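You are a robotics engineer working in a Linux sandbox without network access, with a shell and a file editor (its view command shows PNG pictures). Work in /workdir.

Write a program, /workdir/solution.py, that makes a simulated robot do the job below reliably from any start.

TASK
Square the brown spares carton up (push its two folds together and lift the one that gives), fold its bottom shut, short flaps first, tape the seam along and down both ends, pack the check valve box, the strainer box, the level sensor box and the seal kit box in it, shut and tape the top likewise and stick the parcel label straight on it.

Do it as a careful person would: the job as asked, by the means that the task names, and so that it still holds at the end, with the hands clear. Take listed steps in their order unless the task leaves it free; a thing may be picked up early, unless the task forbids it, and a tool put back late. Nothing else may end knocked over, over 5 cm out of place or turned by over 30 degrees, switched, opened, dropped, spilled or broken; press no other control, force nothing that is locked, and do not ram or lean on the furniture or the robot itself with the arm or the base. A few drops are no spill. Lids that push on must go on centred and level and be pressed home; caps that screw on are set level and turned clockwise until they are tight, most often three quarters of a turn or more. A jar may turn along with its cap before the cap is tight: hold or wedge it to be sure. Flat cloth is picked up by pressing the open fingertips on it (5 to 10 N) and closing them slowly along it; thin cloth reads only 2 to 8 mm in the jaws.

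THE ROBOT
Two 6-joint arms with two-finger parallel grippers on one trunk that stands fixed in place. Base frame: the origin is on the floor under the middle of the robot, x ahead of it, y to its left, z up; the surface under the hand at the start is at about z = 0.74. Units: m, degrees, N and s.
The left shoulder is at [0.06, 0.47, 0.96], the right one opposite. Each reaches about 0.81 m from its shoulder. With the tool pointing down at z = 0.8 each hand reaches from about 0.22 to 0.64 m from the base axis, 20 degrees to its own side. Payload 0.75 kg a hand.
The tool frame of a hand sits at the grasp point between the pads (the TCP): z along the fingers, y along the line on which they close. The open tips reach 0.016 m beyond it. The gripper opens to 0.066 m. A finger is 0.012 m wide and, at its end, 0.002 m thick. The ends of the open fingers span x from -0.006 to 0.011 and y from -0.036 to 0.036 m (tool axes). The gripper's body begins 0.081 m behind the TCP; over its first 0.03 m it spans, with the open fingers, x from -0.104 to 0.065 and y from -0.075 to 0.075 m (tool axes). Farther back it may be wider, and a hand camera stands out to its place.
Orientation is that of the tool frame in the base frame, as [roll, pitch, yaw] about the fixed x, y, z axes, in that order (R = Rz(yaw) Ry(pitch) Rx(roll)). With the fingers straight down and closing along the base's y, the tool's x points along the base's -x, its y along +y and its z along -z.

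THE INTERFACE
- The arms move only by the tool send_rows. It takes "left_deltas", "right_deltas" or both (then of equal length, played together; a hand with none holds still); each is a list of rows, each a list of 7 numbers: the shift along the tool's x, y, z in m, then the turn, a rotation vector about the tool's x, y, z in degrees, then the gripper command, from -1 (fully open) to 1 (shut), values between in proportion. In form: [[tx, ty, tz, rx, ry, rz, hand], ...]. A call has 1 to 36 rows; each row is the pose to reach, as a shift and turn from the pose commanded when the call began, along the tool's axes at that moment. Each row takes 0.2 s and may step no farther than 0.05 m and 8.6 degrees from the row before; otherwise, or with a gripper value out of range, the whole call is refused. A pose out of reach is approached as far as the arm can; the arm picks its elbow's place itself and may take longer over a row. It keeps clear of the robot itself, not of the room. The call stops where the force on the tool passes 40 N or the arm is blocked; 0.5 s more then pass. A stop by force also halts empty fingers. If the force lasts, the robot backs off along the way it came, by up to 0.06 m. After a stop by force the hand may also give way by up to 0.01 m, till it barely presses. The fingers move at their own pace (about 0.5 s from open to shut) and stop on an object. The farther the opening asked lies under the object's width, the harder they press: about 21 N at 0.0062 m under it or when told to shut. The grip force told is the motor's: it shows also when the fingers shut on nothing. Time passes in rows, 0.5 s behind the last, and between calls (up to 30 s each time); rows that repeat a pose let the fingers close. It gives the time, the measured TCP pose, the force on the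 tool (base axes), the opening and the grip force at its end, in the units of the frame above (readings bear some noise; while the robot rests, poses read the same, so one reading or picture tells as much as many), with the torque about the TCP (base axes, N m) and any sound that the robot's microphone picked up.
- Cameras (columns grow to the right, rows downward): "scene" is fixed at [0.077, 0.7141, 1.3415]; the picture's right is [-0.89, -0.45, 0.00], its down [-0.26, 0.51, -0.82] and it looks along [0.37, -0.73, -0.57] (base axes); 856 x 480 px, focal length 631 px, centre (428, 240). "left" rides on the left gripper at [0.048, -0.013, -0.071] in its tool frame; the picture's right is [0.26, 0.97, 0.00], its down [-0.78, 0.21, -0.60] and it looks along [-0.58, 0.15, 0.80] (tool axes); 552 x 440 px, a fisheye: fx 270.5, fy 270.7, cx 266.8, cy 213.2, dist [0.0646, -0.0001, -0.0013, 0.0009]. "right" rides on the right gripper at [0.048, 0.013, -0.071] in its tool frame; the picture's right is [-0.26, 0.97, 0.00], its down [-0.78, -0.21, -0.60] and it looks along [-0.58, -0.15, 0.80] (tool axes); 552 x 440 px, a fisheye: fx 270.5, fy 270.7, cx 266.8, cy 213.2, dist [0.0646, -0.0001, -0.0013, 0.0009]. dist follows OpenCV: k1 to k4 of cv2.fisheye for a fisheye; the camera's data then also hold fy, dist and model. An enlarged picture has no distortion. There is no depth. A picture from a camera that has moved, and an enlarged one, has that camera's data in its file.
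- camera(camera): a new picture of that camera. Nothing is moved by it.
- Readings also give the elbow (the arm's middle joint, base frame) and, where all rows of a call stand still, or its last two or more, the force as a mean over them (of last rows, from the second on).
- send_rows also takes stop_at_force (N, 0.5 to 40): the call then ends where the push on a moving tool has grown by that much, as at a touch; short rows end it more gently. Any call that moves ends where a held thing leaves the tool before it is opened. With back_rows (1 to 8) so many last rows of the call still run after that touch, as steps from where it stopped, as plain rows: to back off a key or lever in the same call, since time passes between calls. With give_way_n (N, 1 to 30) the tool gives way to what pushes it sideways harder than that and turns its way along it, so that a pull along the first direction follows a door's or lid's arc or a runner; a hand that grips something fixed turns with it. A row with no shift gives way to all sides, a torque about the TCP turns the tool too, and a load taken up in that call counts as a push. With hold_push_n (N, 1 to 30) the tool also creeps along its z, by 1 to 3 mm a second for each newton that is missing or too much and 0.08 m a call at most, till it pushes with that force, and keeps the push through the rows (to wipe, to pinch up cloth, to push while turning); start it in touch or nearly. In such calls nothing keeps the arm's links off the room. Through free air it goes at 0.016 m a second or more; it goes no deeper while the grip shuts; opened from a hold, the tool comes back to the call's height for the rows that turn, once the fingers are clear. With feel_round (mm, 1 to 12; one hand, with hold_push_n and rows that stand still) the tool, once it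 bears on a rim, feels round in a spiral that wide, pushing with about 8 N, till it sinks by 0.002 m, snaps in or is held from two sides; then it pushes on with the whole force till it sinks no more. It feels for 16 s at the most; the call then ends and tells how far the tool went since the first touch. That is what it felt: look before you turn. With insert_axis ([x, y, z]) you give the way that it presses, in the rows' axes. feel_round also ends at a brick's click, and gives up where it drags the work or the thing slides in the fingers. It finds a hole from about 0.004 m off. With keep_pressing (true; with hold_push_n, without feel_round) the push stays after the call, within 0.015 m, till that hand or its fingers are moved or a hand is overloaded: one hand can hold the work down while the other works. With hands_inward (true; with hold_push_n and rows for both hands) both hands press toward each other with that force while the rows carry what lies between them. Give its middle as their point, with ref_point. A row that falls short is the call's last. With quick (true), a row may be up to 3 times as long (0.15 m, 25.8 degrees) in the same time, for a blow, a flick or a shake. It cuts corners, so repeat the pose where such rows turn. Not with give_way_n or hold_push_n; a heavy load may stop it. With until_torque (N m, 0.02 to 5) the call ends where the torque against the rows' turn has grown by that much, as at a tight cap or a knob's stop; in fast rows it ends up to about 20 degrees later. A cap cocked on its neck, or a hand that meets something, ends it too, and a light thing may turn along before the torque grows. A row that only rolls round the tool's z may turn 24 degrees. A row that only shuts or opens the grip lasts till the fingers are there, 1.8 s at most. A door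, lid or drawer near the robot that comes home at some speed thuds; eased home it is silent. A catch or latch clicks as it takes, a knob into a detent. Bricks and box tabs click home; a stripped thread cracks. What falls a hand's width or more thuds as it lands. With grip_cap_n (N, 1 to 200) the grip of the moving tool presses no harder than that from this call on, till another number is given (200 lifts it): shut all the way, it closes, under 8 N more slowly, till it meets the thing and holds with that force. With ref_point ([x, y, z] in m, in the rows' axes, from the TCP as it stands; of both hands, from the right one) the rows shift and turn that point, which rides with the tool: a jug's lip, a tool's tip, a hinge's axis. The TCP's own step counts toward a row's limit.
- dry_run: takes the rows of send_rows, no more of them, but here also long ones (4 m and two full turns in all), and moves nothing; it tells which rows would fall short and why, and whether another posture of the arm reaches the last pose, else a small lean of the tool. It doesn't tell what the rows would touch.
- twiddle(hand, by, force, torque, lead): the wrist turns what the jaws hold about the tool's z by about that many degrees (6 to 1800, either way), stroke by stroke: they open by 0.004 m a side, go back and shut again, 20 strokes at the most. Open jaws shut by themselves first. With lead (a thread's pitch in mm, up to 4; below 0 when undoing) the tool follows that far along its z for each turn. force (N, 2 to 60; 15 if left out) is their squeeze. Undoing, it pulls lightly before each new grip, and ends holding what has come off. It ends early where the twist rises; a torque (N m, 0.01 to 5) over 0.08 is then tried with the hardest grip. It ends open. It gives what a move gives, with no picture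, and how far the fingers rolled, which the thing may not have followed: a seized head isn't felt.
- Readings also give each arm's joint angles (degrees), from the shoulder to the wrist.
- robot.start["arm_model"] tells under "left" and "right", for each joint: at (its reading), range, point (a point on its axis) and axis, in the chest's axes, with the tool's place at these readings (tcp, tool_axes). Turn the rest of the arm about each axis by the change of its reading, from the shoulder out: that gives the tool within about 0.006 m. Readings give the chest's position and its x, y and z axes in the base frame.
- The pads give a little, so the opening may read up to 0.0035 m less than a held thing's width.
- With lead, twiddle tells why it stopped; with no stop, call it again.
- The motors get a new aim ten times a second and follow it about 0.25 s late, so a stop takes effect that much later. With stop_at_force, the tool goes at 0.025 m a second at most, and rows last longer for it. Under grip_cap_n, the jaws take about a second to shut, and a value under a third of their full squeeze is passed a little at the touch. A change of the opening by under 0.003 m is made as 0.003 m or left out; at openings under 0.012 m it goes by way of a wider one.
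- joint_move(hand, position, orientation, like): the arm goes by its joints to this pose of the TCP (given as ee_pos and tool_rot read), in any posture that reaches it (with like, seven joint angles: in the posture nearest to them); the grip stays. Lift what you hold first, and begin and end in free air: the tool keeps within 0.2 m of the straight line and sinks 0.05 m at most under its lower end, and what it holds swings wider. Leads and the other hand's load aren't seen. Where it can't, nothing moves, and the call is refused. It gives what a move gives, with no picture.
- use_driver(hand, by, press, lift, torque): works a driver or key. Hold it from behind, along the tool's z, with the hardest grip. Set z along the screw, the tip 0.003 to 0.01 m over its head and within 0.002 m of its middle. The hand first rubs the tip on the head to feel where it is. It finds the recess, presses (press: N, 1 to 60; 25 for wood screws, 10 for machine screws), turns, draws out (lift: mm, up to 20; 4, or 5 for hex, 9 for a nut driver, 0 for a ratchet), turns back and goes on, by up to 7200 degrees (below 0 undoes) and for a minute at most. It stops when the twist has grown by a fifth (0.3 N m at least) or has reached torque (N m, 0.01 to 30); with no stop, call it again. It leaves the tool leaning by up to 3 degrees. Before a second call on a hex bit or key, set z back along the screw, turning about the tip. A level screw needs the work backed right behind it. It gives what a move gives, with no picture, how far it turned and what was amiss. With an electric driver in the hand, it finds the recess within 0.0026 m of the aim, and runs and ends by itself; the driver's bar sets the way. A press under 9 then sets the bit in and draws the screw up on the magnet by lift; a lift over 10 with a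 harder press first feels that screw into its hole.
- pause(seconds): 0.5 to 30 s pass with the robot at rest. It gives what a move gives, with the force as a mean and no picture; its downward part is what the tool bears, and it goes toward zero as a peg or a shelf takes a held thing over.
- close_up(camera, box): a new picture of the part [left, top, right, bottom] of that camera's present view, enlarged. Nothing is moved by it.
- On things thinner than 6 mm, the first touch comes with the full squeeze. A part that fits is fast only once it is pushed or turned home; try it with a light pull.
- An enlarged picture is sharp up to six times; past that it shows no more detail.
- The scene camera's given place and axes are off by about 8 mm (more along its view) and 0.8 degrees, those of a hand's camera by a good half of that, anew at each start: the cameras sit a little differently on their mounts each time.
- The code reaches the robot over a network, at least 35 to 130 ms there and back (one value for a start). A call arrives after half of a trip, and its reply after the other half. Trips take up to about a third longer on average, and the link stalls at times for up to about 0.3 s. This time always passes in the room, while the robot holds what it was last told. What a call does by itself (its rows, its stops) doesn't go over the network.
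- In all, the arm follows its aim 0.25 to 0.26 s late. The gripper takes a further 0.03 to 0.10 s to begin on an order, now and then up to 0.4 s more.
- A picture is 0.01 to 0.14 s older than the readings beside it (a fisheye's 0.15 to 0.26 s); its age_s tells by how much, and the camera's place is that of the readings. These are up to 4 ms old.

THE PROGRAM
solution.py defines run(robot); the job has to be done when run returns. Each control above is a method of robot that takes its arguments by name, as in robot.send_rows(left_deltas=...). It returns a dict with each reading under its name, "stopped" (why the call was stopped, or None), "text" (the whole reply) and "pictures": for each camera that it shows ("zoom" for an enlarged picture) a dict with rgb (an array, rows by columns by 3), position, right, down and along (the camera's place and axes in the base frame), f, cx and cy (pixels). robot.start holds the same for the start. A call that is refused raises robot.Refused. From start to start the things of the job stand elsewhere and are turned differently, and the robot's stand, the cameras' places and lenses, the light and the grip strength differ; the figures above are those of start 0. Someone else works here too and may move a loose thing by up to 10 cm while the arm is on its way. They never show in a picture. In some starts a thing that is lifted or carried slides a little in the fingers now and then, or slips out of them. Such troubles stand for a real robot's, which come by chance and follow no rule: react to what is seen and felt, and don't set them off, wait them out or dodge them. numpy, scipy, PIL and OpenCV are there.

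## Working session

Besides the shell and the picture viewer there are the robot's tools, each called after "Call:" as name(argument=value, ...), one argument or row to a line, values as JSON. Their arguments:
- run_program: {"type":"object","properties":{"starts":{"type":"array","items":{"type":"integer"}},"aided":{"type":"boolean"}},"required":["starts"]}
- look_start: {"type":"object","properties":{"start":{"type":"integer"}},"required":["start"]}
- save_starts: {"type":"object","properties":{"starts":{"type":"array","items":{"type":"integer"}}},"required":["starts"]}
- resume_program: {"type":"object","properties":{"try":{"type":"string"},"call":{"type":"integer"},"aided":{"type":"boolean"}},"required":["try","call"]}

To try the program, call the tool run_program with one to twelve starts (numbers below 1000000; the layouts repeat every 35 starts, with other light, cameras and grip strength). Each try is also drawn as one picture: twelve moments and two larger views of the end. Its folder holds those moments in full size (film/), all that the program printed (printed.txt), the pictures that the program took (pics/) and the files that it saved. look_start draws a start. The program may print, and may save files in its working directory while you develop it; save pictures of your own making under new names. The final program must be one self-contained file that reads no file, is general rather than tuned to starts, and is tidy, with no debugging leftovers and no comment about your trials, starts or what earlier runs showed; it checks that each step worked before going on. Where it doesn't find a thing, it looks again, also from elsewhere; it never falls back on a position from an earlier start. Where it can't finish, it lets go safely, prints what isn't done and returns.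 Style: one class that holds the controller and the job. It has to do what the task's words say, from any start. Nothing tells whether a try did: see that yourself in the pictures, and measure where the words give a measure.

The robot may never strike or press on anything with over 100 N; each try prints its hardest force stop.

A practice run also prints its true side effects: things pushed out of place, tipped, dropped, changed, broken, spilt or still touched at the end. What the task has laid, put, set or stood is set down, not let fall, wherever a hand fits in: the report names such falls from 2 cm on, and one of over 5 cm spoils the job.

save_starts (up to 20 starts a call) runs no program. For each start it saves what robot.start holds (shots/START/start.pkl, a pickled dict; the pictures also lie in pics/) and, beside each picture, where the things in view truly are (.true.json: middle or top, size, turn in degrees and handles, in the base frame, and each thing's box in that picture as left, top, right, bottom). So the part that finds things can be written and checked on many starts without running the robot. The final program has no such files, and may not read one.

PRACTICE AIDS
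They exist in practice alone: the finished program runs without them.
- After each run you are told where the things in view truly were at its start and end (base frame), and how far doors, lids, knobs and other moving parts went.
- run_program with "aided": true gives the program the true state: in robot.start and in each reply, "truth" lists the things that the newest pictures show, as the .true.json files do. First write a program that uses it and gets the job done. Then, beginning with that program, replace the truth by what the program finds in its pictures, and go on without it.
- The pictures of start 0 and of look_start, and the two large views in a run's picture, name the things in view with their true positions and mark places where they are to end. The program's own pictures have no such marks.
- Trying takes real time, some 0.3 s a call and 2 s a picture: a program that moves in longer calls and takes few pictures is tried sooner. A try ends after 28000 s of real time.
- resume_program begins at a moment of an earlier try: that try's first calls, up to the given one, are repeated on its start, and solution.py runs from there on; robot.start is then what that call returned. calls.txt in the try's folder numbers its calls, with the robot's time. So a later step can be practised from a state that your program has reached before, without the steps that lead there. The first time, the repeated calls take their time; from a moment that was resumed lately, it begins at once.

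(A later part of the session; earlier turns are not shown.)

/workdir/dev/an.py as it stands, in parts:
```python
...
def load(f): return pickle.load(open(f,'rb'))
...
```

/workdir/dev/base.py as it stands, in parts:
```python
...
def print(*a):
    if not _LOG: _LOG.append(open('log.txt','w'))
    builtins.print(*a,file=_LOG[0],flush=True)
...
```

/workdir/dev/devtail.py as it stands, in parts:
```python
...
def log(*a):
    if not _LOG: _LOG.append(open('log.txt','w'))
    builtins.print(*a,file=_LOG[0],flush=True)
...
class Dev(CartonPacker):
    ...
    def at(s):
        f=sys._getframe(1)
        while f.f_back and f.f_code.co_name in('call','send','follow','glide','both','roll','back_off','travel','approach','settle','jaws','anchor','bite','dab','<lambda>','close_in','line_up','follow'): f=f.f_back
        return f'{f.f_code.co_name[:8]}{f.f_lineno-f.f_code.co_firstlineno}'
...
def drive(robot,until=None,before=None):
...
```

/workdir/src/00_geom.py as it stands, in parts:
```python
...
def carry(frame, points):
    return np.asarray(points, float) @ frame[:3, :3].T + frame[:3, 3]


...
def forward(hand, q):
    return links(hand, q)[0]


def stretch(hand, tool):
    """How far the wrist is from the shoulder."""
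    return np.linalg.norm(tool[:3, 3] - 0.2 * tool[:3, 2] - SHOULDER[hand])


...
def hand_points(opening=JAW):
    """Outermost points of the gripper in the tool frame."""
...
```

```bash
cd /workdir && cat src/60_tape.py src/65_label.py; grep -n "^SLOTS" -A2 src/*.py; grep -n "^FORM_LEEWAY" -A2 src/*.py
```

```text
    # ---- taping

    def over_gun(self, frame, rises, **options):
        """Brings the right hand over the handle of a gun that lies at frame. Gives its pose there for any rise."""

        def grip(pitch, swing, rise):
            high = max(0, rise - 0.06)
            axes = rz(swing * (1 + high / 0.06)) @ aim(vec(cos(pitch), 0, -sin(pitch)), vec(1, 0, 0))
            return frame() @ pose((high / 3 - 0.045, -0.017, rise - 0.004), axes)

        styles = [(pitch, swing) for pitch in (48, 56, 64) for swing in (0, 6, -6, 12, -12)]
        ways = [[grip(*style, rise) for rise in rises] for style in styles]
        costs = [pitch / 8 + abs(swing) / 6 for pitch, swing in styles]
        return partial(grip, *styles[self.approach("right", *ways, costs=costs, without=("gun",), **options)])

    def shut_on_handle(self):
        self.jaws(right=0)
        if not 0.012 < self.opening("right") < 0.024:
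            raise Trouble("the fingers missed the tape gun's handle")

    def take_gun(self):
        grip = self.close_in("gun", ["right"], lambda: self.over_gun(lambda: self.things["gun"], (0.14, 0.06, 0), gap=0.05))
        self.glide(right=grip(0.06))
        self.settle("right")
        self.glide(right=grip(0), step=0.01)
        self.settle("right")
        self.shut_on_handle()
        if self.gun_home is None:
            self.gun_home = self.gun_spot = self.things["gun"]
        self.hold_gun(pose((-0.047, -0.012, -0.008), aim(vec(cos(36), 0, -sin(36)), vec(1, 0, 0))))
        self.glide(right=[grip(0.06), grip(0.14)], step=0.015, rest=2)

    def hold_gun(self, held):
        self.hold("right", "gun", held, GUN_OUTLINE)
        self.load["right"] = (GUN_MASS, carry(inv(held), (0.02, 0, 0)))
        self.tip["right"] = carry(inv(held), ROLLER)

    def check_held_gun(self):
        """Sees how the gun sits in the fingers."""
        view, tool = self.look("right"), self.where("right")

        def held(*change):
            return self.held["right"] @ nudge(change)

        change, met, _ = fit(lambda *change: placed(tool @ inv(held(*change)), gun_shape()), np.zeros(6),
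                             (6, 1, 6, 2, 8, 3), [view], (30, 20, 10, 5, 3))
        if met < 0.25:
            raise Trouble("the tape gun does not sit right in the hand")
        self.hold_gun(held(*change))

    def put_gun(self):
        """Lays the gun back in its place, or a little aside while the carton has still to be turned over."""
        self.gun_spot = spot = self.gun_home if self.side_up() == "top" else self.gun_rest()
        grip = self.over_gun(lambda: spot, (0.14, 0.06, 0))
        self.glide(right=grip(0.06))
        self.settle("right")
        self.glide(right=grip(0), step=0.005)
        self.unload("right")
        self.jaws(right=0.05)
        self.note("gun", spot)
        self.glide(right=[grip(0.06), grip(0.14)], step=0.012)

    def gun_is_back(self):
        self.inspect("gun", "right")
        return self.forms["gun"] == (gun_shape,) and apart(self.things["gun"], self.gun_spot) < 0.04

    def retrieve_gun(self):
        """Brings the gun back to its place if it has slipped from the fingers."""
        if self.gun_spot is None or self.gun_is_back():
            return
        astray = inv(self.gun_spot) @ self.things["gun"]
        if self.forms["gun"] != (gun_shape,) or abs(yaw_of(astray)) > 30 or np.linalg.norm(astray[:2, 3]) > 0.12:
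            self.swivel_gun()
        self.take_gun()
        self.put_gun()

    def swivel_gun(self):
        """Lifts the gun by the end of its handle, so that it swivels and hangs, and lays it down the right way up."""
        out = (self.gun_spot[:3, 3] - SHOULDER["right"]) * (1, 1, 0)
        spot = shifted(self.gun_spot, unit(out) * min(0, 0.42 - np.linalg.norm(out)))

        def handle(frame, angle, tilt, rise=0.0, up=1):
            """The grip on a gun that is raised about its head by an angle, drawn in to where the arm reaches."""
            place = (0.15 - 0.275 * cos(angle), -0.017 * up, 0.275 * sin(angle) + rise - 0.004 + 0.002 * up - angle / 4000)
            tool = frame @ tool_at(place, leaning(tilt, 180, "under")) @ ROLLS[up < 0]
            while angle and stretch("right", tool) > 0.56:
                tool = shifted(tool, unit((SHOULDER["right"] - tool[:3, 3]) * (1, 1, 0)) * 0.005)
            return tool

        def lifting(tilt, roll):
            up = 1 if self.forms["gun"] == (gun_shape,) else -1
            stations = [(0, 0.12), (0, 0.05), *((angle, 0) for angle in range(0, 80, 10)), (80, 0.06)]
            return [handle(self.things["gun"], angle, tilt * (1 - angle / 80), rise, up) @ roll for angle, rise in stations]

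        def laying(roll):
            stations = [(80, 0, 0.06), (75, 45, 0.05), *((angle, 20 + angle / 3) for angle in range(70, -1, -10)), (0, 20, 0.12)]
            return [handle(spot @ pose((station[0] / 1400, 0, 0)), *station) @ roll for station in stations]

        def approach():
            styles = [(tilt, roll) for tilt in (0, 20, -20, 40, -40) for roll in ROLLS]
            costs = [abs(tilt) / 40 + self.easiest("right", [laying(roll)])[0] for tilt, roll in styles]
            return styles[self.approach("right", *(lifting(*style) for style in styles), gap=0.05, costs=costs, without=("gun",))]

        tilt, roll = self.close_in("gun", ["right"], approach)
        up, down = lifting(tilt, roll), laying(roll)
        for tool in up[1:3]:
            self.glide(right=tool, step=0.01)
            self.settle("right")
        self.shut_on_handle()
        try:
            self.hold("right", "gun", pose(), CORNERS * (0.08, 0.07, 0.06) + (0, 0, 0.21))
            self.load["right"] = (GUN_MASS / 2, np.zeros(3))
            self.glide(right=up[3:], step=0.012)
            self.load["right"] = (GUN_MASS, vec(0, 0, 0.15))
            self.approach("right", down, without=("table",))
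            self.glide(right=down[1:3], step=0.01)
            self.load["right"] = (GUN_MASS / 2, np.zeros(3))
            self.glide(right=down[3:-1], step=0.012)
        finally:
            self.unload("right")
            self.note("gun", spot, (gun_shape,))
        self.jaws(right=0.05)
        self.glide(right=down[-1])

    def gun_rest(self):
        """A place for the gun, near its own, that leaves room for the hand that turns the carton over."""
        hand = carry(self.carton, sweep("right", [pose((0, *AXLE)) @ spindle("right", out) for out in (END, 0.16)]))
        hand = hand[hand[:, 2] < TABLE + 0.085, :2]

        def cost(far):
            points = carry(shifted(self.gun_home, (0, -far, 0)), GUN_OUTLINE)
            return far + 10 * max(0, 0.07 - cdist(points[:, :2], hand).min()) + 20 * max(0, 0.02 - self.inside(points))

        return shifted(self.gun_home, (0, -min(np.arange(0, 0.25, 0.02), key=cost), 0))

    def tape_seam(self, side):
        """Rolls one strip up the right end, along the seam and down the left end, and cuts it."""
        carton, level, r = self.carton, SHUT[side], ROLLER_RADIUS
        along = carton[:3, 0]

        def roller(x, z, lean):
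            """The gun is slanted where the reach ends, and leans less where the hand would meet the robot's plate."""
            slant = 0
            for _ in range(40):
                axes = rz(slant) @ aim(vec(0, 1, 0), vec(-sin(lean), 0, -cos(lean)))
                tool = carton @ tool_at((x, 0, level + z), axes, ROLLER) @ self.held["right"]
                q = inverse("right", tool, None, -360)
                if abs(slant) < 12 and (stretch("right", tool) > 0.58 or q[1] > 66):
                    slant += np.sign(lean)
                elif lean > 68 and q is not None and carry(
                        self.command_for("right", q, 0), hand_points())[:, 2].min() < PLATE + 0.008:
                    lean -= 1
                else:
                    break
            return tool

        def corner(z):
            return carton @ tool_at((0.06, -0.06, SHUT[side] + z), leaning(52, -38, "under"), (0.006, 0, TIP))

        def roll(stations, push, step=0.005):
            self.glide(right=[roller(*station) for station in stations], step=step, twist=3, pushes={"right": push})

        def bite(end, z, lean, push):
            """Presses the roller on an end wall till the tape is heard to run. Gives the roller's place."""
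            for inward in (0.004, 0.008, 0.012, 0.017):
                roll([(end * (wall - inward), z, lean)], push, step=0.002)
                if "rip" in self.heard:
                    break
            return end * (wall - inward)

        wall, depth, first, last = END + r, 0.036, -55, 82
        course = [(-wall - 0.04, 0.06, -30), (-wall - 0.025, -depth, first), (-wall, 0.03, -30), (0, r, 0),
                  (wall, r, 40), (wall, 0, last), (wall, -depth, last), (wall, -depth, 35)]
        self.approach("right", [roller(*station) for station in course])
        self.settle("right")
        self.check_held_gun()
        self.glide(right=roller(*course[1]), step=0.012)
        self.settle("right")
        roll([(-wall - 0.004, -depth, first)], along * 0, step=0.004)
        self.heard = []
        x = bite(-1, -depth, first, along * 3 + UP)
        roll([(x, -0.02, -58), (x, 0.003, first)], along * 3 + UP * 2, step=0.004)
        roll([(-wall, 0.02, -45), (-END - 0.005, 0.026, -22), (-END + 0.01, 0.024, 0)], along)
        roll([(-END + 0.016, r - 0.005, 2)], -UP * 6 + along)
        roll([(-0.02, r - 0.005, 2)], -UP * 6 + along * 2, step=0.006)
        touch = carry(inv(carton) @ self.where("right"), self.tip["right"])[2] - r
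        level += np.clip(touch - level, -0.01, 0.01)
        self.back_off("left", UP * 0.02)
        self.glide(left=[corner(0.025), corner(0.005)], gaps={"left": 0})
        self.glide(left=corner(0), step=0.002, pushes={"left": -UP * 12})
        roll([(0.06, r - 0.004, 10), (END - 0.01, r, 32), (END + 0.006, r + 0.003, 38)], -UP * 6 + along * 2, step=0.006)
        roll([(wall + 0.008, 0.004, 60), (wall + 0.012, -0.018, last)], -UP)
        self.heard = []
        roll([(wall, -0.022, last)], -along * 4 - UP, step=0.002)
        x = bite(1, -0.028, last, -along * 4 - UP)
        roll([(x - 0.003, z, last) for z in (-0.038, -0.048)], -along * 4 - UP, step=0.003)
        roll([(wall + 0.008, -0.046, last)], along * 0, step=0.004)
        roll([(wall + 0.04, -0.04, 25)], along * 0, step=0.008)
        roll([(wall + 0.04, 0.04, 15), (0.05, 0.09, 0), (-0.08, 0.1, -10)], along * 0, step=0.02)
        self.back_off("left", UP * 0.05)
        self.check_held_gun()

    def tape_seen(self, views, points):
        """The share of these points of the carton's middle plane that pictures show tape at, or right beside."""
        points = carry(self.carton, np.asarray(points)[:, None] + [(0, y, 0) for y in (-0.012, -0.006, 0.006, 0.012)])
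        shown = np.any([likeness(tints_at(view, project(view, points)), COLOUR["tape"]) > 0.5 for view in views], 0)
        return shown.any(1).mean()

    def is_taped(self, side):
        """Whether the flaps are down, with tape along the seam and down both ends."""
        shut, views = SHUT[side], self.inspect("carton", *SIDE)
        if min(self.flaps(side)[:2]) < 80:
            return False
        shares = [self.tape_seen(views, [(x, 0, shut) for x in np.linspace(-0.1, 0.1, 21)])]
        for hand, s in SIDE.items():
            view = self.look_at(hand, carry(self.carton, (s * END, 0, shut - 0.03)), 0.2,
                                yaw_of(self.carton) + OWN_END[hand] - 25 * (hand == "right"), (25, 10))
            shares.append(self.tape_seen([view], [(s * END, 0, shut - depth) for depth in np.linspace(0.01, 0.035, 11)]))
        return min(shares) > 0.9


    # ---- the label

    def peel_label(self):
        """Peels the label off its feeder by the free end."""

        def pinch(hand, back=0.0, rise=0.0, swing=0):
            return self.things["label"] @ tool_at((LABEL[1] / 2 - 0.017 + back, 0, rise), leaning(70, swing), (0, 0, TIP))

        way = [(0.06, 0.05), (0.035,), (), (0, 0.02), (0.02, 0.09)]
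        pinch = self.line_up("label", pinch, way, {"left": 0.022}, [{"swing": swing} for swing in (0, -20, -40)])
        self.glide(left=pinch("left", *way[1]), step=0.012)
        self.settle("left")
        self.glide(left=pinch("left"), step=0.005)
        self.settle("left")
        self.jaws(left=0)
        self.glide(left=[pinch("left", *station) for station in way[3:]], step=0.005)
        self.hold("left", "peeled label", inv(self.things["label"]) @ pinch("left"),
                  [(-LABEL[1] / 2, y, z) for y in (-0.038, 0.038) for z in (-0.06, 0.02)])

    def stick_label(self):
        """Lays the label on the carton along the seam, pins it down, lets go of it and presses it on."""
        if not self.holding["left"]:
            self.park("right")
            self.peel_label()
        spot = self.carton @ pose((*LABEL_SPOT, SHUT["top"]))

        def pinch(rise, back=0.0):
            return spot @ pose((back, 0, rise)) @ self.held["left"]

        def fingers(x, y, z):
            return spot @ tool_at((x, y, z), leaning(8, 90, "under"), (0.002, 0, TIP))

        def dab(x, y, force):
            self.glide(right=fingers(x, y, 0.012), pushes={"right": np.zeros(3)})
            self.glide(right=fingers(x, y, 0), step=0.004, pushes={"right": -UP * force})

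        self.approach("left", [pinch(0.1), pinch(0)])
        self.glide(left=pinch(0.06), step=0.01)
        self.settle("left")
        self.glide(left=pinch(0.025), step=0.005)
        self.glide(left=pinch(0.007), step=0.004)
        self.settle("left")
        self.unload("left")
        self.approach("right", [fingers(-0.008, 0, 0.08), fingers(-0.008, 0, 0)], gap=0.03)
        self.glide(right=fingers(-0.008, 0, 0.03))
        self.settle("right")
        dab(-0.008, 0, 12)
        self.jaws(left=0.008)
        self.glide(left=[pinch(0.006, 0.03), pinch(0.01, 0.06)], step=0.004)
        self.glide(left=pinch(0.08, 0.1))
        for x, y in ((0.031, 0), (0.031, 0.023), (-0.031, 0.023), (-0.031, -0.023), (0.031, -0.023)):
            self.back_off("right", UP * 0.015)
            dab(x, y, 7)
        self.back_off("right", UP * 0.06)

    def is_labelled(self):
        """Whether the label lies on the carton's top. Tells if it is askew, as that cannot be mended."""
        if self.holding["left"]:
            return False
        views = self.inspect("carton", *SIDE)

        def label(x, y, yaw):
            return placed(self.carton @ pose((x, y, SHUT["top"]), rz(yaw)), label_shape())

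        values, met, _ = fit(label, (*LABEL_SPOT, 0), (0.02, 0.02, 8), views, (24, 12, 6, 3))
        if met > 0.4 and abs(values[2]) > 7:
            print(f"Not done as asked: the label is askew by {abs(values[2]):.0f} degrees.")
        return met > 0.4
src/00_geom.py:45:SLOTS = {"check valve": (0.007, -0.029), "strainer": (0.012, 0.031),
src/00_geom.py-46-         "level sensor": (-0.065, 0.032), "seal kit": (-0.066, -0.03)}
src/00_geom.py-47-LABEL, LABEL_HEIGHT, LABEL_SPOT = (0.076, 0.114), 0.075, (0.004, -0.024)
src/10_vision.py:347:FORM_LEEWAY = {tube_shape: (12, 0.0001), standing_shape: (0.0001, 3, 6, 6, 5)}
src/10_vision.py-348-
src/10_vision.py-349-# The room that things take, where that is not the block round their shape.
```

```bash
cd /workdir && grep -c SHORT runs/06[4-7]*/log.txt | grep -v ':0'; grep -h SHORT runs/06[456]*/log.txt | cut -c1-150 | head; sed -n '228,277p' src/00_geom.py; grep -n "^LOW\|^HIGH\|^PARKED\|^GIVE\|^ERRORS\|^LEEWAY" src/00_geom.py; python3 -c "
import pickle
st=pickle.load(open('shots/0/start.pkl','rb'));print([(j.get('name'),j['range']) for j in st['arm_model']['left']['joints']] if 'joints' in st['arm_model']['left'] else st['arm_model']['left'])"
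```

```text
runs/064_start49/log.txt:1
runs/064_start51/log.txt:1
runs/064_start67/log.txt:1
runs/067_start68/log.txt:2
runs/067_start69/log.txt:2
runs/067_start70/log.txt:2
runs/067_start85/log.txt:2
 SHORT 18 varied_v13 left  row 14 (row 14: the arm can't take that pose from this posture; short by 0.007 m and 2.0 d
 SHORT 260 lay_down16 left  row 16 (row 16: the arm can't take that pose from this posture; short by 0.014 m and 6.0 d
 SHORT 159 slide_fl10 left  row 9 (row 9: the arm can't take that pose from this posture; short by 0.004 m and 3.0 deg
def stretch(hand, tool):
    """How far the wrist is from the shoulder."""
    return np.linalg.norm(tool[:3, 3] - 0.2 * tool[:3, 2] - SHOULDER[hand])


def inverse(hand, tool, near=None, margin=3.0):
    """Joint angles for a tool pose (the wrist posture nearest to near), or None."""
    s = SIDE[hand]
    w = tool[:3, 3] - 0.2 * tool[:3, 2] - SHOULDER[hand]
    out, far, upper = np.hypot(w[0], w[1]), np.linalg.norm(w), np.hypot(0.06, 0.3)
    if not 0.1 < far < 0.602:
        return None
    lean = np.degrees(np.arctan2(out, w[2]) - np.arccos((far ** 2 + upper ** 2 - 0.09) / (2 * far * upper)))
    q1, q2 = -s * heading(w), lean - heading((0.3, 0.06))
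    q3 = heading((w[2] - upper * cos(lean), out - upper * sin(lean))) % 360 - q2
    m = (rz(-s * q1) @ ry(q2 + q3)).T @ tool[:3, :3]
    q4, q6 = -s * heading(m[:2, 2]), -s * heading((-m[2, 0], m[2, 1]))
    q5 = np.degrees(np.arccos(np.clip(m[2, 2], -1, 1)))
    both = [vec(q1, q2, q3, wrap(q4), q5, wrap(q6)), vec(q1, q2, q3, wrap(q4 + 180), -q5, wrap(q6 + 180))]
    if near is None:
        q = min(both, key=lambda q: abs(q[3]))
    else:
        q = min(both, key=lambda q: np.abs(q - near)[3:5].sum())
    return q if (q > LOW + margin).all() and (q < HIGH - margin).all() else None


def trace(hand, q, poses):
    """The joint path from q through closely spaced poses, or None."""
    path = [q]
    for tool in poses:
        path.append(inverse(hand, tool, path[-1], 1.5))
        if path[-1] is None or np.abs(path[-1] - path[-2]).max() > 60:
            return None
    return path[1:]


def postures(hand, way):
    """The joint paths along a way, one for each wrist posture that can follow it."""
    q = inverse(hand, way[0], None, -360)
    if q is None:
        return []
    paths = []
    for first in (q, vec(*q[:3], wrap(q[3] + 180), -q[4], wrap(q[5] + 180))):
        path = trace(hand, first, way[:1] + spread([way], 0.03, 10)[0])
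        if path and np.abs(path)[:, 4].min() < 12:
            path = trace(hand, first, way[:1] + spread([way], 0.006, 2)[0])
        paths += [np.array(path)] if path else []
    return paths


18:LOW = np.array([-125.0, -104, 2, -175, -105, -175])
19:HIGH = np.array([135.0, 70, 153, 175, 126, 175])
20:GIVE = np.array([0.6, 0.21, 0.25, 0.6, 0.5, 0.6])
21:PARKED = np.array([-5.0, -25, 95, 0, 90, 0])
27:ERRORS = np.array([0, 0, 0, 0, 0, 0, 0, 0.03, 0, 0.1, 0.2, 0, 0, 0, 0, 0, 0, 0])
28:LEEWAY = np.array([1.2, 0.8, 0.8, 2.5, 2, 2.5, 0.01, 0.08, 0.1, 0.3, 0.4, 0.1, 3, 3, 5, 0.5, 0.5, 0.5])
{'at': [50.68, 10.24, 0.0, 81.93, -0.01, 88.56, 50.53], 'range': [[-175.0, 175.0], [-104.0, 70.0], [0.0, 0.0], [2.0, 178.0], [-175.0, 175.0], [-105.0, 126.0], [-175.0, 175.0]], 'point': [[0.06, 0.47, -0.048], [0.06, 0.47, 0.0], [0.06, 0.47, 0.0], [0.1309, 0.3834, 0.2846], [0.2576, 0.2288, 0.2771], [0.3209, 0.1515, 0.2733], [0.3201, 0.1525, 0.1685]], 'axis': [[0.0, 0.0, -1.0], [0.7736, 0.6337, 0.0], [0.0, 0.0, 0.0], [0.7736, 0.6337, 0.0], [-0.6332, 0.773, 0.0379], [0.7736, 0.6337, 0.0002], [0.0079, -0.0099, 0.9999]], 'slides': [False, False, False, False, False, False, False], 'tcp': [0.3194, 0.1535, 0.0735], 'tool_axes': [[-1.0, 0.0018, 0.0072], [0.0019, 0.9999, 0.0099], [-0.0071, 0.0099, -0.9999]]}
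```

```bash
cd /workdir && cat > dev/z7.py <<'EOF'
_f=Dev.follow
def follow(s,paths,*a,**k):
    if s.at().startswith(os.environ['TAG']) and 'left' in paths and not s.__dict__.get('shown'):
        s.shown=1
        for i,q in enumerate(paths['left']):
            T=forward('left',q); log(i+1,np.round(q).astype(int),T[:3,3].round(3),'low',carry(T,hand_points())[:,2].min().round(3))
    return _f(s,paths,*a,**k)
Dev.follow=follow
def run(robot): drive(robot,os.environ['UPTO'])
EOF
export OMP_NUM_THREADS=1; ./mk dev/z7.py 067_start69 aside; TAG=lay_down16 UPTO=lay timeout 100 python3 dev/mock.py 34; cat tmp/mock/log.txt;  ./mk dev/z7.py 067_start70 shortst; TAG=fold_lon18 UPTO=tapet timeout 100 python3 dev/mock.py 0; cat tmp/mock/log.txt; sed -n '/== shortst/,$p' runs/067_start70/log.txt | head -12 | cut -c1-170
```

```text
resume call 233
34 ok t=45
START 34
1 [66 23 77 -9 53 11] [ 0.309 -0.034  0.985] low 0.964
2 [ 66  22  78 -13  49   9] [ 0.32  -0.034  0.99 ] low 0.967
3 [ 66  22  80 -17  45   7] [ 0.33  -0.036  0.995] low 0.97
4 [ 66  21  81 -21  42   5] [ 0.339 -0.037  1.002] low 0.974
5 [ 66  20  83 -25  38   3] [ 0.345 -0.039  1.009] low 0.979
6 [ 66  20  84 -29  34   2] [ 0.35  -0.042  1.016] low 0.984
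7 [ 66  19  86 -33  31   0] [ 0.354 -0.044  1.023] low 0.99
8 [ 66  18  87 -37  27  -2] [ 0.355 -0.047  1.03 ] low 0.995
9 [ 65  17  89 -41  23  -4] [ 0.355 -0.05   1.037] low 1.001
10 [ 65  17  90 -45  20  -6] [ 0.353 -0.053  1.043] low 1.006
11 [ 65  16  91 -49  16  -8] [ 0.349 -0.056  1.048] low 1.01
12 [ 65  15  93 -53  12 -10] [ 0.343 -0.059  1.053] low 1.014
13 [ 65  15  94 -56   9 -11] [ 0.336 -0.062  1.057] low 1.016
14 [ 65  14  96 -60   5 -13] [ 0.327 -0.064  1.059] low 1.016
15 [ 65  13  97 -64   1 -15] [ 0.317 -0.066  1.061] low 1.016
16 [ 65  12  99 -68  -2 -17] [ 0.306 -0.066  1.061] low 1.016
17 [ 65  12 100 -72  -6 -19] [ 0.294 -0.066  1.06 ] low 1.016
18 [ 64  11 102 -76 -10 -21] [ 0.28  -0.065  1.057] low 1.013
19 [ 64  14 102 -76 -10 -21] [ 0.282 -0.069  1.027] low 0.988
20 [ 64  17 102 -76 -10 -21] [ 0.283 -0.071  0.996] low 0.958
21 [ 64  20 102 -76 -10 -21] [ 0.284 -0.072  0.966] low 0.927
22 [ 64  23 102 -76 -10 -21] [ 0.283 -0.072  0.935] low 0.897
23 [ 64  26 102 -76 -10 -21] [ 0.283 -0.07   0.904] low 0.867
resume call 375
0 ok t=213
START 0
1 [ 88  18 130  67 -42 -90] [0.201 0.046 0.872] low 0.835
2 [ 87  18 130  67 -41 -90] [0.202 0.046 0.873] low 0.836
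3 [ 87  17 130  67 -40 -90] [0.203 0.046 0.873] low 0.837
4 [ 86  17 130  67 -38 -89] [0.203 0.046 0.874] low 0.838
5 [ 85  16 130  67 -37 -89] [0.204 0.046 0.875] low 0.839
6 [ 85  16 131  67 -36 -89] [0.205 0.046 0.875] low 0.84
7 [ 84  15 131  67 -34 -89] [0.206 0.046 0.876] low 0.841
8 [ 84  15 131  67 -33 -88] [0.206 0.047 0.877] low 0.842
9 [ 83  14 131  66 -32 -88] [0.207 0.047 0.877] low 0.843
10 [ 83  14 131  66 -30 -88] [0.208 0.047 0.878] low 0.843
11 [ 82  13 130  66 -29 -87] [0.209 0.047 0.878] low 0.844
12 [ 81  13 130  66 -28 -87] [0.21  0.047 0.879] low 0.845
13 [ 81  12 130  66 -26 -87] [0.211 0.047 0.88 ] low 0.846
14 [ 80  12 130  66 -25 -86] [0.212 0.047 0.88 ] low 0.847
15 [ 80  12 130  66 -24 -86] [0.212 0.048 0.881] low 0.848
16 [ 79  11 130  65 -22 -85] [0.213 0.048 0.881] low 0.849
17 [ 78  11 130  65 -21 -85] [0.214 0.048 0.882] low 0.85
18 [ 78  11 130  65 -20 -84] [0.215 0.048 0.882] low 0.851
19 [ 77  11 130  65 -18 -84] [0.216 0.048 0.883] low 0.852
20 [ 76  10 130  64 -17 -83] [0.217 0.049 0.883] low 0.853
21 [ 76  10 130  64 -16 -82] [0.218 0.049 0.884] low 0.854
22 [ 75  10 130  63 -14 -82] [0.219 0.049 0.884] low 0.855
23 [ 74  10 130  62 -13 -81] [0.22  0.049 0.884] low 0.856
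24 [ 74  10 129  61 -12 -79] [0.221 0.049 0.885] low 0.857
25 [ 73   9 129  60 -10 -78] [0.222 0.049 0.885] low 0.858
26 [ 72   9 129  59  -9 -76] [0.223 0.05  0.885] low 0.858
27 [ 72   9 129  56  -8 -74] [0.224 0.05  0.886] low 0.859
28 [ 71   9 129  53  -6 -70] [0.225 0.05  0.886] low 0.86
29 [ 70   9 129  49  -5 -65] [0.226 0.05  0.886] low 0.861
30 [ 69   9 128  41  -4 -57] [0.227 0.05  0.887] low 0.862
31 [ 69   9 128  25  -3 -41] [0.228 0.05  0.887] low 0.863
32 [ 68   9 128  -5  -2 -11] [0.229 0.051 0.887] low 0.864
33 [ 67   9 128 -43  -2  28] [0.23  0.051 0.887] low 0.864
34 [ 67   9 128 -68  -3  53] [0.231 0.051 0.887] low 0.865
35 [ 66   9 127 -80  -4  66] [0.232 0.051 0.888] low 0.866
36 [ 65   9 127 -87  -5  73] [0.233 0.051 0.888] low 0.867
37 [ 65   9 127 -91  -7  77] [0.234 0.052 0.888] low 0.868
38 [ 64   9 127 -94  -8  80] [0.235 0.052 0.888] low 0.868
39 [ 63   9 126 -96  -9  82] [0.236 0.052 0.888] low 0.869
40 [ 63   9 126 -97 -10  84] [0.237 0.052 0.888] low 0.87
41 [ 62  10 126 -98 -12  85] [0.238 0.052 0.888] low 0.87
42 [ 61  10 126 -99 -13  86] [0.239 0.053 0.888] low 0.871
43 [  61   10  125 -100  -14   87] [0.24  0.053 0.888] low 0.87
  tapet {r stand tape_sea: -4}
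== shortst tries 1 call 375 t 908 wall 964
 [379] carto clo 57 mv -1,1,-2 err -4,-3,-1,-2 form [-2, -43, -45, 86] w88 B././90/90 T-44/-42/88/83
 SHORT 386 fold_lon18 left  row 10 (row 10: the arm can't take that pose from this posture; short by 0.011 m and 3.0 d
 SHORT 387 fold_lon18 left  row 1 (row 1: the arm can't take that pose from this posture; short by 0.021 m and 4.0 deg
 TROUBLE 387 left hand out of reach, approached as far as the arm can ['shut_and2128', 'fold_lon1573', 'both1011']
 [397] carto ins 58 mv 1,-9,-2 err -2,-1,1,-1 form [-3, -43, -26, 86] w87 B90/90/90/90 T-21/-26/88/83
 [399] gun ins 76 mv -1,-1,-0 err -2,-3,-0,-0
 [403] carto clo 63 mv 2,-2,0 err -0,-3,-1,-1 form [-1, -43, -24, 87] w87 B././90/90 T-21/-26/88/83
 [418] carto clo 67 mv -2,2,-1 err -3,-3,0,-2 form [-2, -29, -23, 86] w88 B././90/90 T-21/-26/89/83
 lag fold_l 8
 lag fold_l 10
 lag fold_l 11
```

```bash
cd /workdir && cat > dev/z7.py <<'EOF'
_f=Dev.follow
def follow(s,paths,*a,**k):
    h=os.environ.get('H','left')
    if s.at().startswith(os.environ['TAG']) and h in paths and not s.__dict__.get('shown'):
        s.shown=1
        for i,q in list(enumerate(paths[h]))[::int(os.environ.get('N',1))]:
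            T=forward(h,q); P=carry(T,hand_points(0)); log(i+1,np.round(q).astype(int),T[:3,3].round(3),'low',P[:,2].min().round(3),'minx',P[:,0].min().round(3),'str',round(stretch(h,T),3))
    return _f(s,paths,*a,**k)
Dev.follow=follow
def run(robot): drive(robot,os.environ['UPTO'])
EOF
export OMP_NUM_THREADS=1; ./mk dev/z7.py 067_start88 square; N=2 TAG=stand_up25 UPTO=stand timeout 100 python3 dev/mock.py 18; cat tmp/mock/log.txt;  ./mk dev/z7.py 067_start53 stand; N=1 TAG=fold_lon18 UPTO=tapeb timeout 100 python3 dev/mock.py 18; cat tmp/mock/log.txt; sed -n '/== stand/,/== tapeb/p' runs/067_start53/log.txt | head -12 | cut -c1-150; ./pm 067_start88 3 0.7 116 120 137; cp runs/067_start88/film.png tmp/f.png
```

```text
resume call 113
18 ok t=33
START 18
1 [ 92  51  61 -81  52  28] [ 0.196 -0.187  0.919] low 0.872 minx -0.004 str 0.549
3 [ 91  49  62 -80  52  26] [ 0.201 -0.183  0.936] low 0.889 minx 0.0 str 0.547
5 [ 91  46  63 -79  52  24] [ 0.205 -0.179  0.954] low 0.907 minx 0.005 str 0.545
7 [ 90  44  64 -78  52  22] [ 0.21  -0.175  0.971] low 0.924 minx 0.009 str 0.544
9 [ 90  42  64 -77  53  20] [ 0.215 -0.171  0.989] low 0.942 minx 0.014 str 0.544
11 [ 89  41  64 -75  53  18] [ 0.219 -0.167  1.006] low 0.959 minx 0.018 str 0.544
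13 [ 88  37  64 -67  51  13] [ 0.23  -0.159  1.02 ] low 0.981 minx 0.034 str 0.544
15 [ 85  35  64 -58  50   8] [ 0.241 -0.15   1.031] low 1.001 minx 0.054 str 0.544
17 [ 83  32  63 -48  49   3] [ 0.253 -0.14   1.039] low 1.019 minx 0.076 str 0.544
19 [ 80  30  64 -39  49  -2] [ 0.266 -0.129  1.043] low 1.029 minx 0.102 str 0.544
21 [ 76  29  64 -30  49  -6] [ 0.28  -0.117  1.045] low 1.029 minx 0.13 str 0.543
23 [ 73  28  64 -21  49 -11] [ 0.295 -0.105  1.044] low 1.028 minx 0.16 str 0.543
25 [ 70  27  65 -14  49 -15] [ 0.306 -0.095  1.04 ] low 1.023 minx 0.184 str 0.541
27 [ 67  27  65  -8  50 -18] [ 0.318 -0.085  1.036] low 1.019 minx 0.209 str 0.54
29 [ 64  26  66  -1  50 -22] [ 0.331 -0.075  1.029] low 1.011 minx 0.229 str 0.537
31 [ 61  27  67   6  51 -26] [ 0.343 -0.064  1.021] low 1.003 minx 0.246 str 0.536
33 [ 58  27  68  11  51 -29] [ 0.354 -0.056  1.012] low 0.994 minx 0.26 str 0.535
35 [ 55  28  68  16  52 -32] [ 0.364 -0.047  1.003] low 0.986 minx 0.274 str 0.534
resume call 162
18 ok t=266
START 18
1 [ 70   4 115  17  17 -25] [0.21  0.012 0.962] low 0.945 minx 0.117 str 0.373
2 [ 68   5 115  25  19 -32] [0.212 0.013 0.962] low 0.945 minx 0.122 str 0.375
3 [ 67   5 115  32  20 -37] [0.215 0.013 0.962] low 0.945 minx 0.127 str 0.376
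4 [ 66   5 114  37  22 -42] [0.217 0.014 0.962] low 0.945 minx 0.132 str 0.378
5 [ 64   6 114  42  24 -46] [0.219 0.014 0.962] low 0.945 minx 0.137 str 0.379
6 [ 63   6 113  47  26 -49] [0.221 0.014 0.961] low 0.944 minx 0.142 str 0.381
7 [ 62   7 113  50  28 -51] [0.224 0.015 0.961] low 0.944 minx 0.147 str 0.383
8 [ 60   8 113  53  31 -53] [0.226 0.015 0.96 ] low 0.943 minx 0.152 str 0.385
9 [ 59   8 112  56  33 -55] [0.228 0.016 0.96 ] low 0.943 minx 0.156 str 0.386
10 [ 58   9 112  59  35 -56] [0.23  0.016 0.959] low 0.942 minx 0.161 str 0.388
11 [ 57  10 111  61  37 -57] [0.232 0.016 0.958] low 0.942 minx 0.166 str 0.39
12 [ 55  11 111  63  39 -58] [0.234 0.017 0.957] low 0.941 minx 0.171 str 0.392
13 [ 54  12 110  65  42 -59] [0.236 0.017 0.956] low 0.94 minx 0.176 str 0.394
== stand tries 2 call 162 t 339 wall 354
 [166] carto clo 76 mv -0,-0,0 err -2,3,-0,1 form [1, -3, 0, 2] w89 B-1/0/0/0 T././-0/-0
 [177] carto ins 67 mv -0,0,1 err -2,4,1,0 form [3, -3, 1, 81] w88 B-1/0/87/88 T1/0/-0/-0
== shortsb tries 1 call 177 t 402 wall 414
 [181] carto clo 58 mv -1,-1,-2 err -3,3,-3,-2 form [1, -4, -1, 81] w88 B-1/0/87/88 T././-0/-0
 lag fold_l 7
 lag fold_l 7
 lag fold_l 12
 STOP 191 fold_lon18 stopped in row 7 (left hand): the force on the tool passed its limit at 40 N (the readings are from after the 
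 STOP 192 fold_lon18 stopped in row 4 (left hand): the arm was blocked; the commanded pose is now the measured one
 TROUBLE 192 stopped in row 4 (left hand): the arm was blocked; the commanded pose  ['shut_and2128', 'fold_lon1573', 'both1011']
 STOP 196 withdraw5 stopped in row 4 (right hand): the held thing left the tool; the commanded pose is now the measured one
```

View /workdir/tmp/m.png

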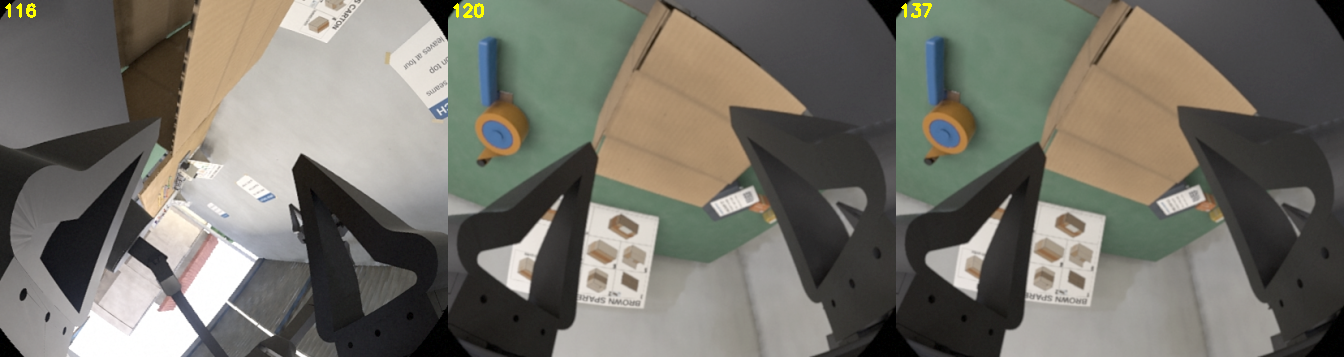

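```bash
cd /workdir && a=$(grep -n "def tape_seam" src/60_tape.py | cut -d: -f1); sed -n "$((a+58))p;$((a+62))p" src/60_tape.py; for s in 85 92 68; do echo "-- $s"; sed -n '/== shorts[bt]/,/== tape[bt]/p' runs/067_start$s/log.txt | grep -E "tape|~|held|==" | cut -c1-90 | sed 's/ err c.*//; s/stopped in row//' | tr '\n' ';' | sed 's/  */ /g; s/tape_sea/L/g' | cut -c1-1500; echo; done
cat > dev/z7.py <<'EOF'
_f=Dev.follow
def follow(s,paths,*a,**k):
    if s.at().startswith('tape_sea') and 'right' in paths and int(s.at()[8:])>52:
        p=paths['right']; log(s.at(),np.round(p[0]).astype(int),np.round(p[-1]).astype(int),'str',round(max(stretch('right',forward('right',q)) for q in p),3))
    return _f(s,paths,*a,**k)
Dev.follow=follow
def run(robot): drive(robot,'tapeb')
EOF
export OMP_NUM_THREADS=1; ./mk dev/z7.py 067_start68 shortsb; timeout 100 python3 dev/mock.py 33; cat tmp/mock/log.txt
```

```text
        roll([(wall, -0.022, last)], -along * 4 - UP, step=0.002)
        roll([(wall + 0.04, -0.04, 25)], along * 0, step=0.008)
-- 85
== shortsb tries 1 call 192 t 459 wall 465; [238] held -43,-12,-8 [-0.6 -9.7 1. ] roller mv 21,-4,-25; ~ 241 L45 1rip; ~ 242 L46 1rip; ~ 243 L47 1rip; ~ 246 L49 2rip; ~ 250 L55 5rip; ~ 254 L58 1rip; ~ 256 L60 1rip; STOP 258 L62 4 (right hand): the force on the tool passed its limit; ~ 260 L63 1snap; [262] held -45,-12,-6 [-1. -0.7 0.1] roller mv 2,-2,2; [325] held -43,-12,-7 [ -1. -11.2 1.2] roller mv 24,-5,-27; ~ 328 L43 1rip; ~ 331 L45 1rip; ~ 332 L46 2rip; ~ 333 L47 1rip; ~ 336 L49 3rip; ~ 340 L55 4rip; ~ 344 L58 1rip; ~ 346 L60 1rip; ~ 349 L63 1snap; [351] held -45,-12,-6 [-0.3 -0.3 -0.3] roller mv 1,0,1; [360] tape 1.00; [362] tape 1.00; [364] tape 1.00;== tapeb tries 3 call 364 t 900 wall 1019;== shortst tries 1 call 506 t 1233 wall 1389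; [549] held -42,-12,-8 [-0.8 -9.5 1.2] roller mv 20,-5,-25; ~ 552 L45 1rip; ~ 553 L46 2rip; ~ 557 L49 2rip; ~ 561 L55 5rip; ~ 565 L58 1rip; ~ 567 L60 2rip 1snap; ~ 570 L63 1snap; [572] held -41,-13,-9 [ 1.9 -0.2 -1.9] roller mv -1,8,-3; [581] tape 1.00; [583] tape 1.00; [585] tape 1.00;== tapet tries 1 call 585 t 1441 wall 1685;

-- 92
== shortsb tries 1 call 167 t 387 wall 383; [212] held -47,-13,-8 [-3.4 -0.3 1.8] roller mv 2,-13,2; ~ 216 L45 1rip; ~ 217 L46 2rip; ~ 220 L48 1rip; ~ 221 L49 2rip; ~ 225 L55 4rip; ~ 230 L59 1rip; ~ 234 L63 1snap; [236] held -46,-14,-8 [ 2.1 -0.3 -1.9] roller mv -1,8,-3; [245] tape 1.00; [247] tape 1.00; [249] tape 1.00;== tapeb tries 1 call 249 t 600 wall 638;== shortst tries 1 call 413 t 967 wall 991; [454] held -46,-12,-9 [-3.1 -0.9 1.8] roller mv 4,-12,-2; ~ 457 L45 1rip; ~ 458 L46 2rip; ~ 461 L48 1rip; ~ 466 L55 1snap 4rip; ~ 473 L59 1rip; ~ 474 L60 1snap 1rip; ~ 475 L61 1rip; ~ 477 L63 1snap; [479] held -46,-12,-9 [ 0.8 -0.1 -1. ] roller mv -0,4,-1; [491] tape 0.71; [493] tape 1.00; [495] tape 1.00; [515] held -47,-12,-6 [-3.3 -5. 1.8] roller mv 12,-13,-8; ~ 521 L45 1rip; ~ 522 L46 2rip; ~ 525 L48 1rip; ~ 526 L49 2rip; ~ 530 L55 4rip; ~ 536 L59 1rip; ~ 537 L60 1snap 1rip; ~ 540 L63 1snap; [542] held -47,-12,-6 [ 1. 0.8 -1. ] roller mv -2,5,1; [551] tape 1.00; [553] tape 1.00; [555] tape 1.00;== tapet tries 2 call 555 t 1325 wall 1487;

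-- 68
== shortsb tries 1 call 170 t 415 wall 419; [213] held -48,-13,-7 [-2.6 0.5 1.8] roller mv -1,-11,4; ~ 217 L45 1rip; ~ 218 L46 2rip; ~ 222 L49 3rip; ~ 226 L55 4rip; STOP 230 L58 4 (right hand): the force on the tool passed its limit; STOP 238 L62 3 (right hand): the force on the tool passed its limit; STOP 239 L62 3 (right hand): the force on the tool passed its limit; TROUBLE 239 3 (right hand): the force on the tool passed its limit ['shut; ~ 247 over_gun11 1snap; [256] tape 1.00; [258] tape 0.00; [260] tape 1.00; [281] held -46,-16,-6 [-0.7 -1.3 -0.2] roller mv 1,-6,-2; ~ 285 L45 1rip; ~ 286 L46 2rip; ~ 290 L49 3rip; ~ 294 L55 4rip; ~ 298 L58 1rip; ~ 300 L60 1rip; ~ 303 L63 1snap; [305] held -47,-18,-5 [ 1.3 -0.5 -1.1] roller mv 0,4,-1; [316] tape 1.00; [318] tape 1.00; [320] tape 1.00;== tapeb tries 2 call 320 t 774 wall 883;== shortst tries 1 call 509 t 1154 wall 1279; [552] held -50,-13,-0 [-2.7 4.3 1.7] roller mv -16,-11,16; ~ 556 L45 1rip; ~ 557 L46 1rip; ~ 560 L48 1rip; ~ 561 L49 2rip; ~ 565 L55 4rip; ~ 571 L59 1rip; ~ 572 L60 1snap 1rip; ~ 575 L63 1snap; [577] held -50,-12,-0 [ 1.1 -0.1 -0.8] roller mv 0,5,-0; [586] tape 1.00; [588] tape 1.00; [590] tape 1.00;== tapet tries 1 call 590 t 1364 wall 1565;

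resume call 170
33 ok t=199
START 33
tape_sea55 [36 -8 96 -3 55  1] [ 83  23  65 -50  90  34] str 0.541
tape_sea56 [ 83  24  64 -51  90  34] [ 96  60  45 -79 105  23] str 0.58
tape_sea58 [ 96  60  45 -79 106  23] [ 95  60  46 -78 106  24] str 0.579
tape_sea59 [ 95  60  46 -78 106  24] [ 95  60  48 -78 105  25] str 0.578
tape_sea59 [ 95  60  48 -78 106  25] [ 94  60  47 -78 106  25] str 0.577
tape_sea59 [ 94  61  47 -78 106  25] [ 94  61  46 -78 106  24] str 0.578
tape_sea59 [ 93  61  46 -78 107  24] [ 93  61  46 -78 107  24] str 0.579
tape_sea60 [ 93  61  46 -78 107  25] [ 93  62  47 -77 106  27] str 0.578
tape_sea61 [ 93  62  47 -77 106  27] [ 96  62  48 -78 104  27] str 0.577
tape_sea62 [ 96  59  50 -76 103  29] [ 80  19  75 -43  77  44] str 0.572
tape_sea63 [ 79  17  74 -41  77  42] [ 12   0  74  22  76 -19] str 0.533
```

```bash
cd /workdir && sed -n '/== shortst/,/\[428\]/p' runs/067_start62/log.txt | cut -c1-120; sed -n '402,428p' runs/067_start62/calls.txt | awk '{printf "%s:%s ",$1,$2}'; echo; sed -n '/\[262\]/,/\[325\]/p' runs/067_start85/log.txt | cut -c1-150; for s in 53 67 68 70 69 92 83 85 89; do sed -n '/== shorts[bt]/,/held/p' runs/067_start$s/log.txt | grep -E 'lag fold_l|clo ' | grep -v gun | sed 's/.*err \([-0-9,]*\) .*/(\1)/; s/ lag fold_l//' | tr '\n' ' '; echo; done
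```

```text
== shortst tries 1 call 397 t 971 wall 1059
 [401] carto clo 52/40/28/27/28/15/28/12/11/25/11/11 mv 2,3,0 err 5,2,-2,1 form [-1, -42, -42, 86] w89 B././90/90 T-41/-
 lag fold_l 4
 lag fold_l 6
 lag fold_l 6
 STOP 412 fold_lon18 stopped in row 8 (left hand): the force on the tool passed its limit at 40 N (the readings are from
 lag fold_l 37
 STOP 414 fold_lon21 stopped in row 1 (left hand): the arm was blocked; the commanded pose is now the measured one
 TROUBLE 414 stopped in row 1 (left hand): the arm was blocked; the commanded pose  ['shut_and2128', 'fold_lon1576', 'bo
 STOP 422 withdraw5 stopped in row 4 (left hand): the held thing left the tool; the commanded pose is now the measured o
 [428] carto ins 7/6/5/17/5/2/17/5/7/3/11/4 NO form [-1, -42, -42, 86] w88 B90/./90/90 T35/12/87/84
402:988.6 403:989.6 404:990.5 405:993.2 406:994.2 407:995.1 408:997.2 409:1000.6 410:1002.7 411:1004.3 412:1006.3 413:1008.3 414:1009.1 415:1010.5 416:1012.1 417:1013.7 418:1015.3 419:1016.7 420:1018.3 421:1019.9 422:1021.8 423:1022.5 424:1025.6 425:1025.7 426:1026.5 427:1031.7 428:1031.8 
 [262] held -45,-12,-6 [-1.  -0.7  0.1] roller mv 2,-2,2 err c 3,1,-1 h -0,5,-1
 [272] carto ins 47/46/47/13/47/15/48/7 mv -1,-1,1 err 3,-3,-2,-0 form [-2, 56, 50, 88] w87 B90/90/90/90 T0/-0/0/.
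 [274] gun ins 67 mv -1,-1,1 err 7,0,-1,0
 SHORT 275 fold_lon12 left  row 15 (row 15: the arm can't take that pose from this posture; short by 0.006 m and 6.0 d
 SHORT 276 fold_lon12 left  row 1 (row 1: the arm can't take that pose from this posture; short by 0.006 m and 5.0 deg
 TROUBLE 276 left hand out of reach, approached as far as the arm can ['shut_and2128', 'fold_lon1567', 'line_up1007']
 [283] carto ins 54 mv -4,-1,-0 err -1,-4,2,-0 form [2, 60, 53, 88] w87 B90/90/90/90 T0/-0/0/.
 [285] gun ins 61 mv -1,0,-0 err 6,1,-1,0
 [289] carto clo 44/39/45/14/6/40/7/6 mv -1,-1,-0 err -2,-5,2,-1 form [3, 65, 60, 88] w87 B90/90/90/90 T././0/-0
 lag fold_l 9
 lag fold_l 8
 lag fold_l 8
 lag fold_l 9
 [317] carto ins 63 mv -25,3,-4 err 0,-3,2,1 form [0, 90, 89, 90] w88 B90/90/90/90 T0/0/0/.
 [319] gun clo 65 mv 2,-1,0 err 8,-0,1,0
 [325] held -43,-12,-7 [ -1.  -11.2   1.2] roller mv 24,-5,-27 err c 5,0,1 h 2,2,3
(-3,3,-3,-2)  7  7  12 (-1,2,-3,-0)  6  8  8  11 
(2,4,-1,0)  6  6  7  7 (4,6,-3,0)  4  6  7  10 
(-2,3,-2,-0)  6  6  6  10 (-3,2,-1,1)  5  8  8  10 
(-2,-7,-3,-0)  6  6  7  10 (-4,-3,-1,-2) (-0,-3,-1,-1) (-3,-3,0,-2)  8  10  11  11 
(4,2,1,0)  5  5  5  4 (4,3,-1,-0)  4  5  6  10 
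(-7,-3,1,-0)  6  6  6  6 (-6,-3,0,-1)  5  7  8  11 
(2,4,-1,1)  5  6  6  6 (3,6,-0,1)  4  5  6  8 
(-1,-7,0,1)  5  6  5  6 (1,-4,-2,-1)  7  11  13  17 
(-1,-2,-1,0)  7  7  7  8 (0,-0,-1,-1)  7  11  11  13 
```

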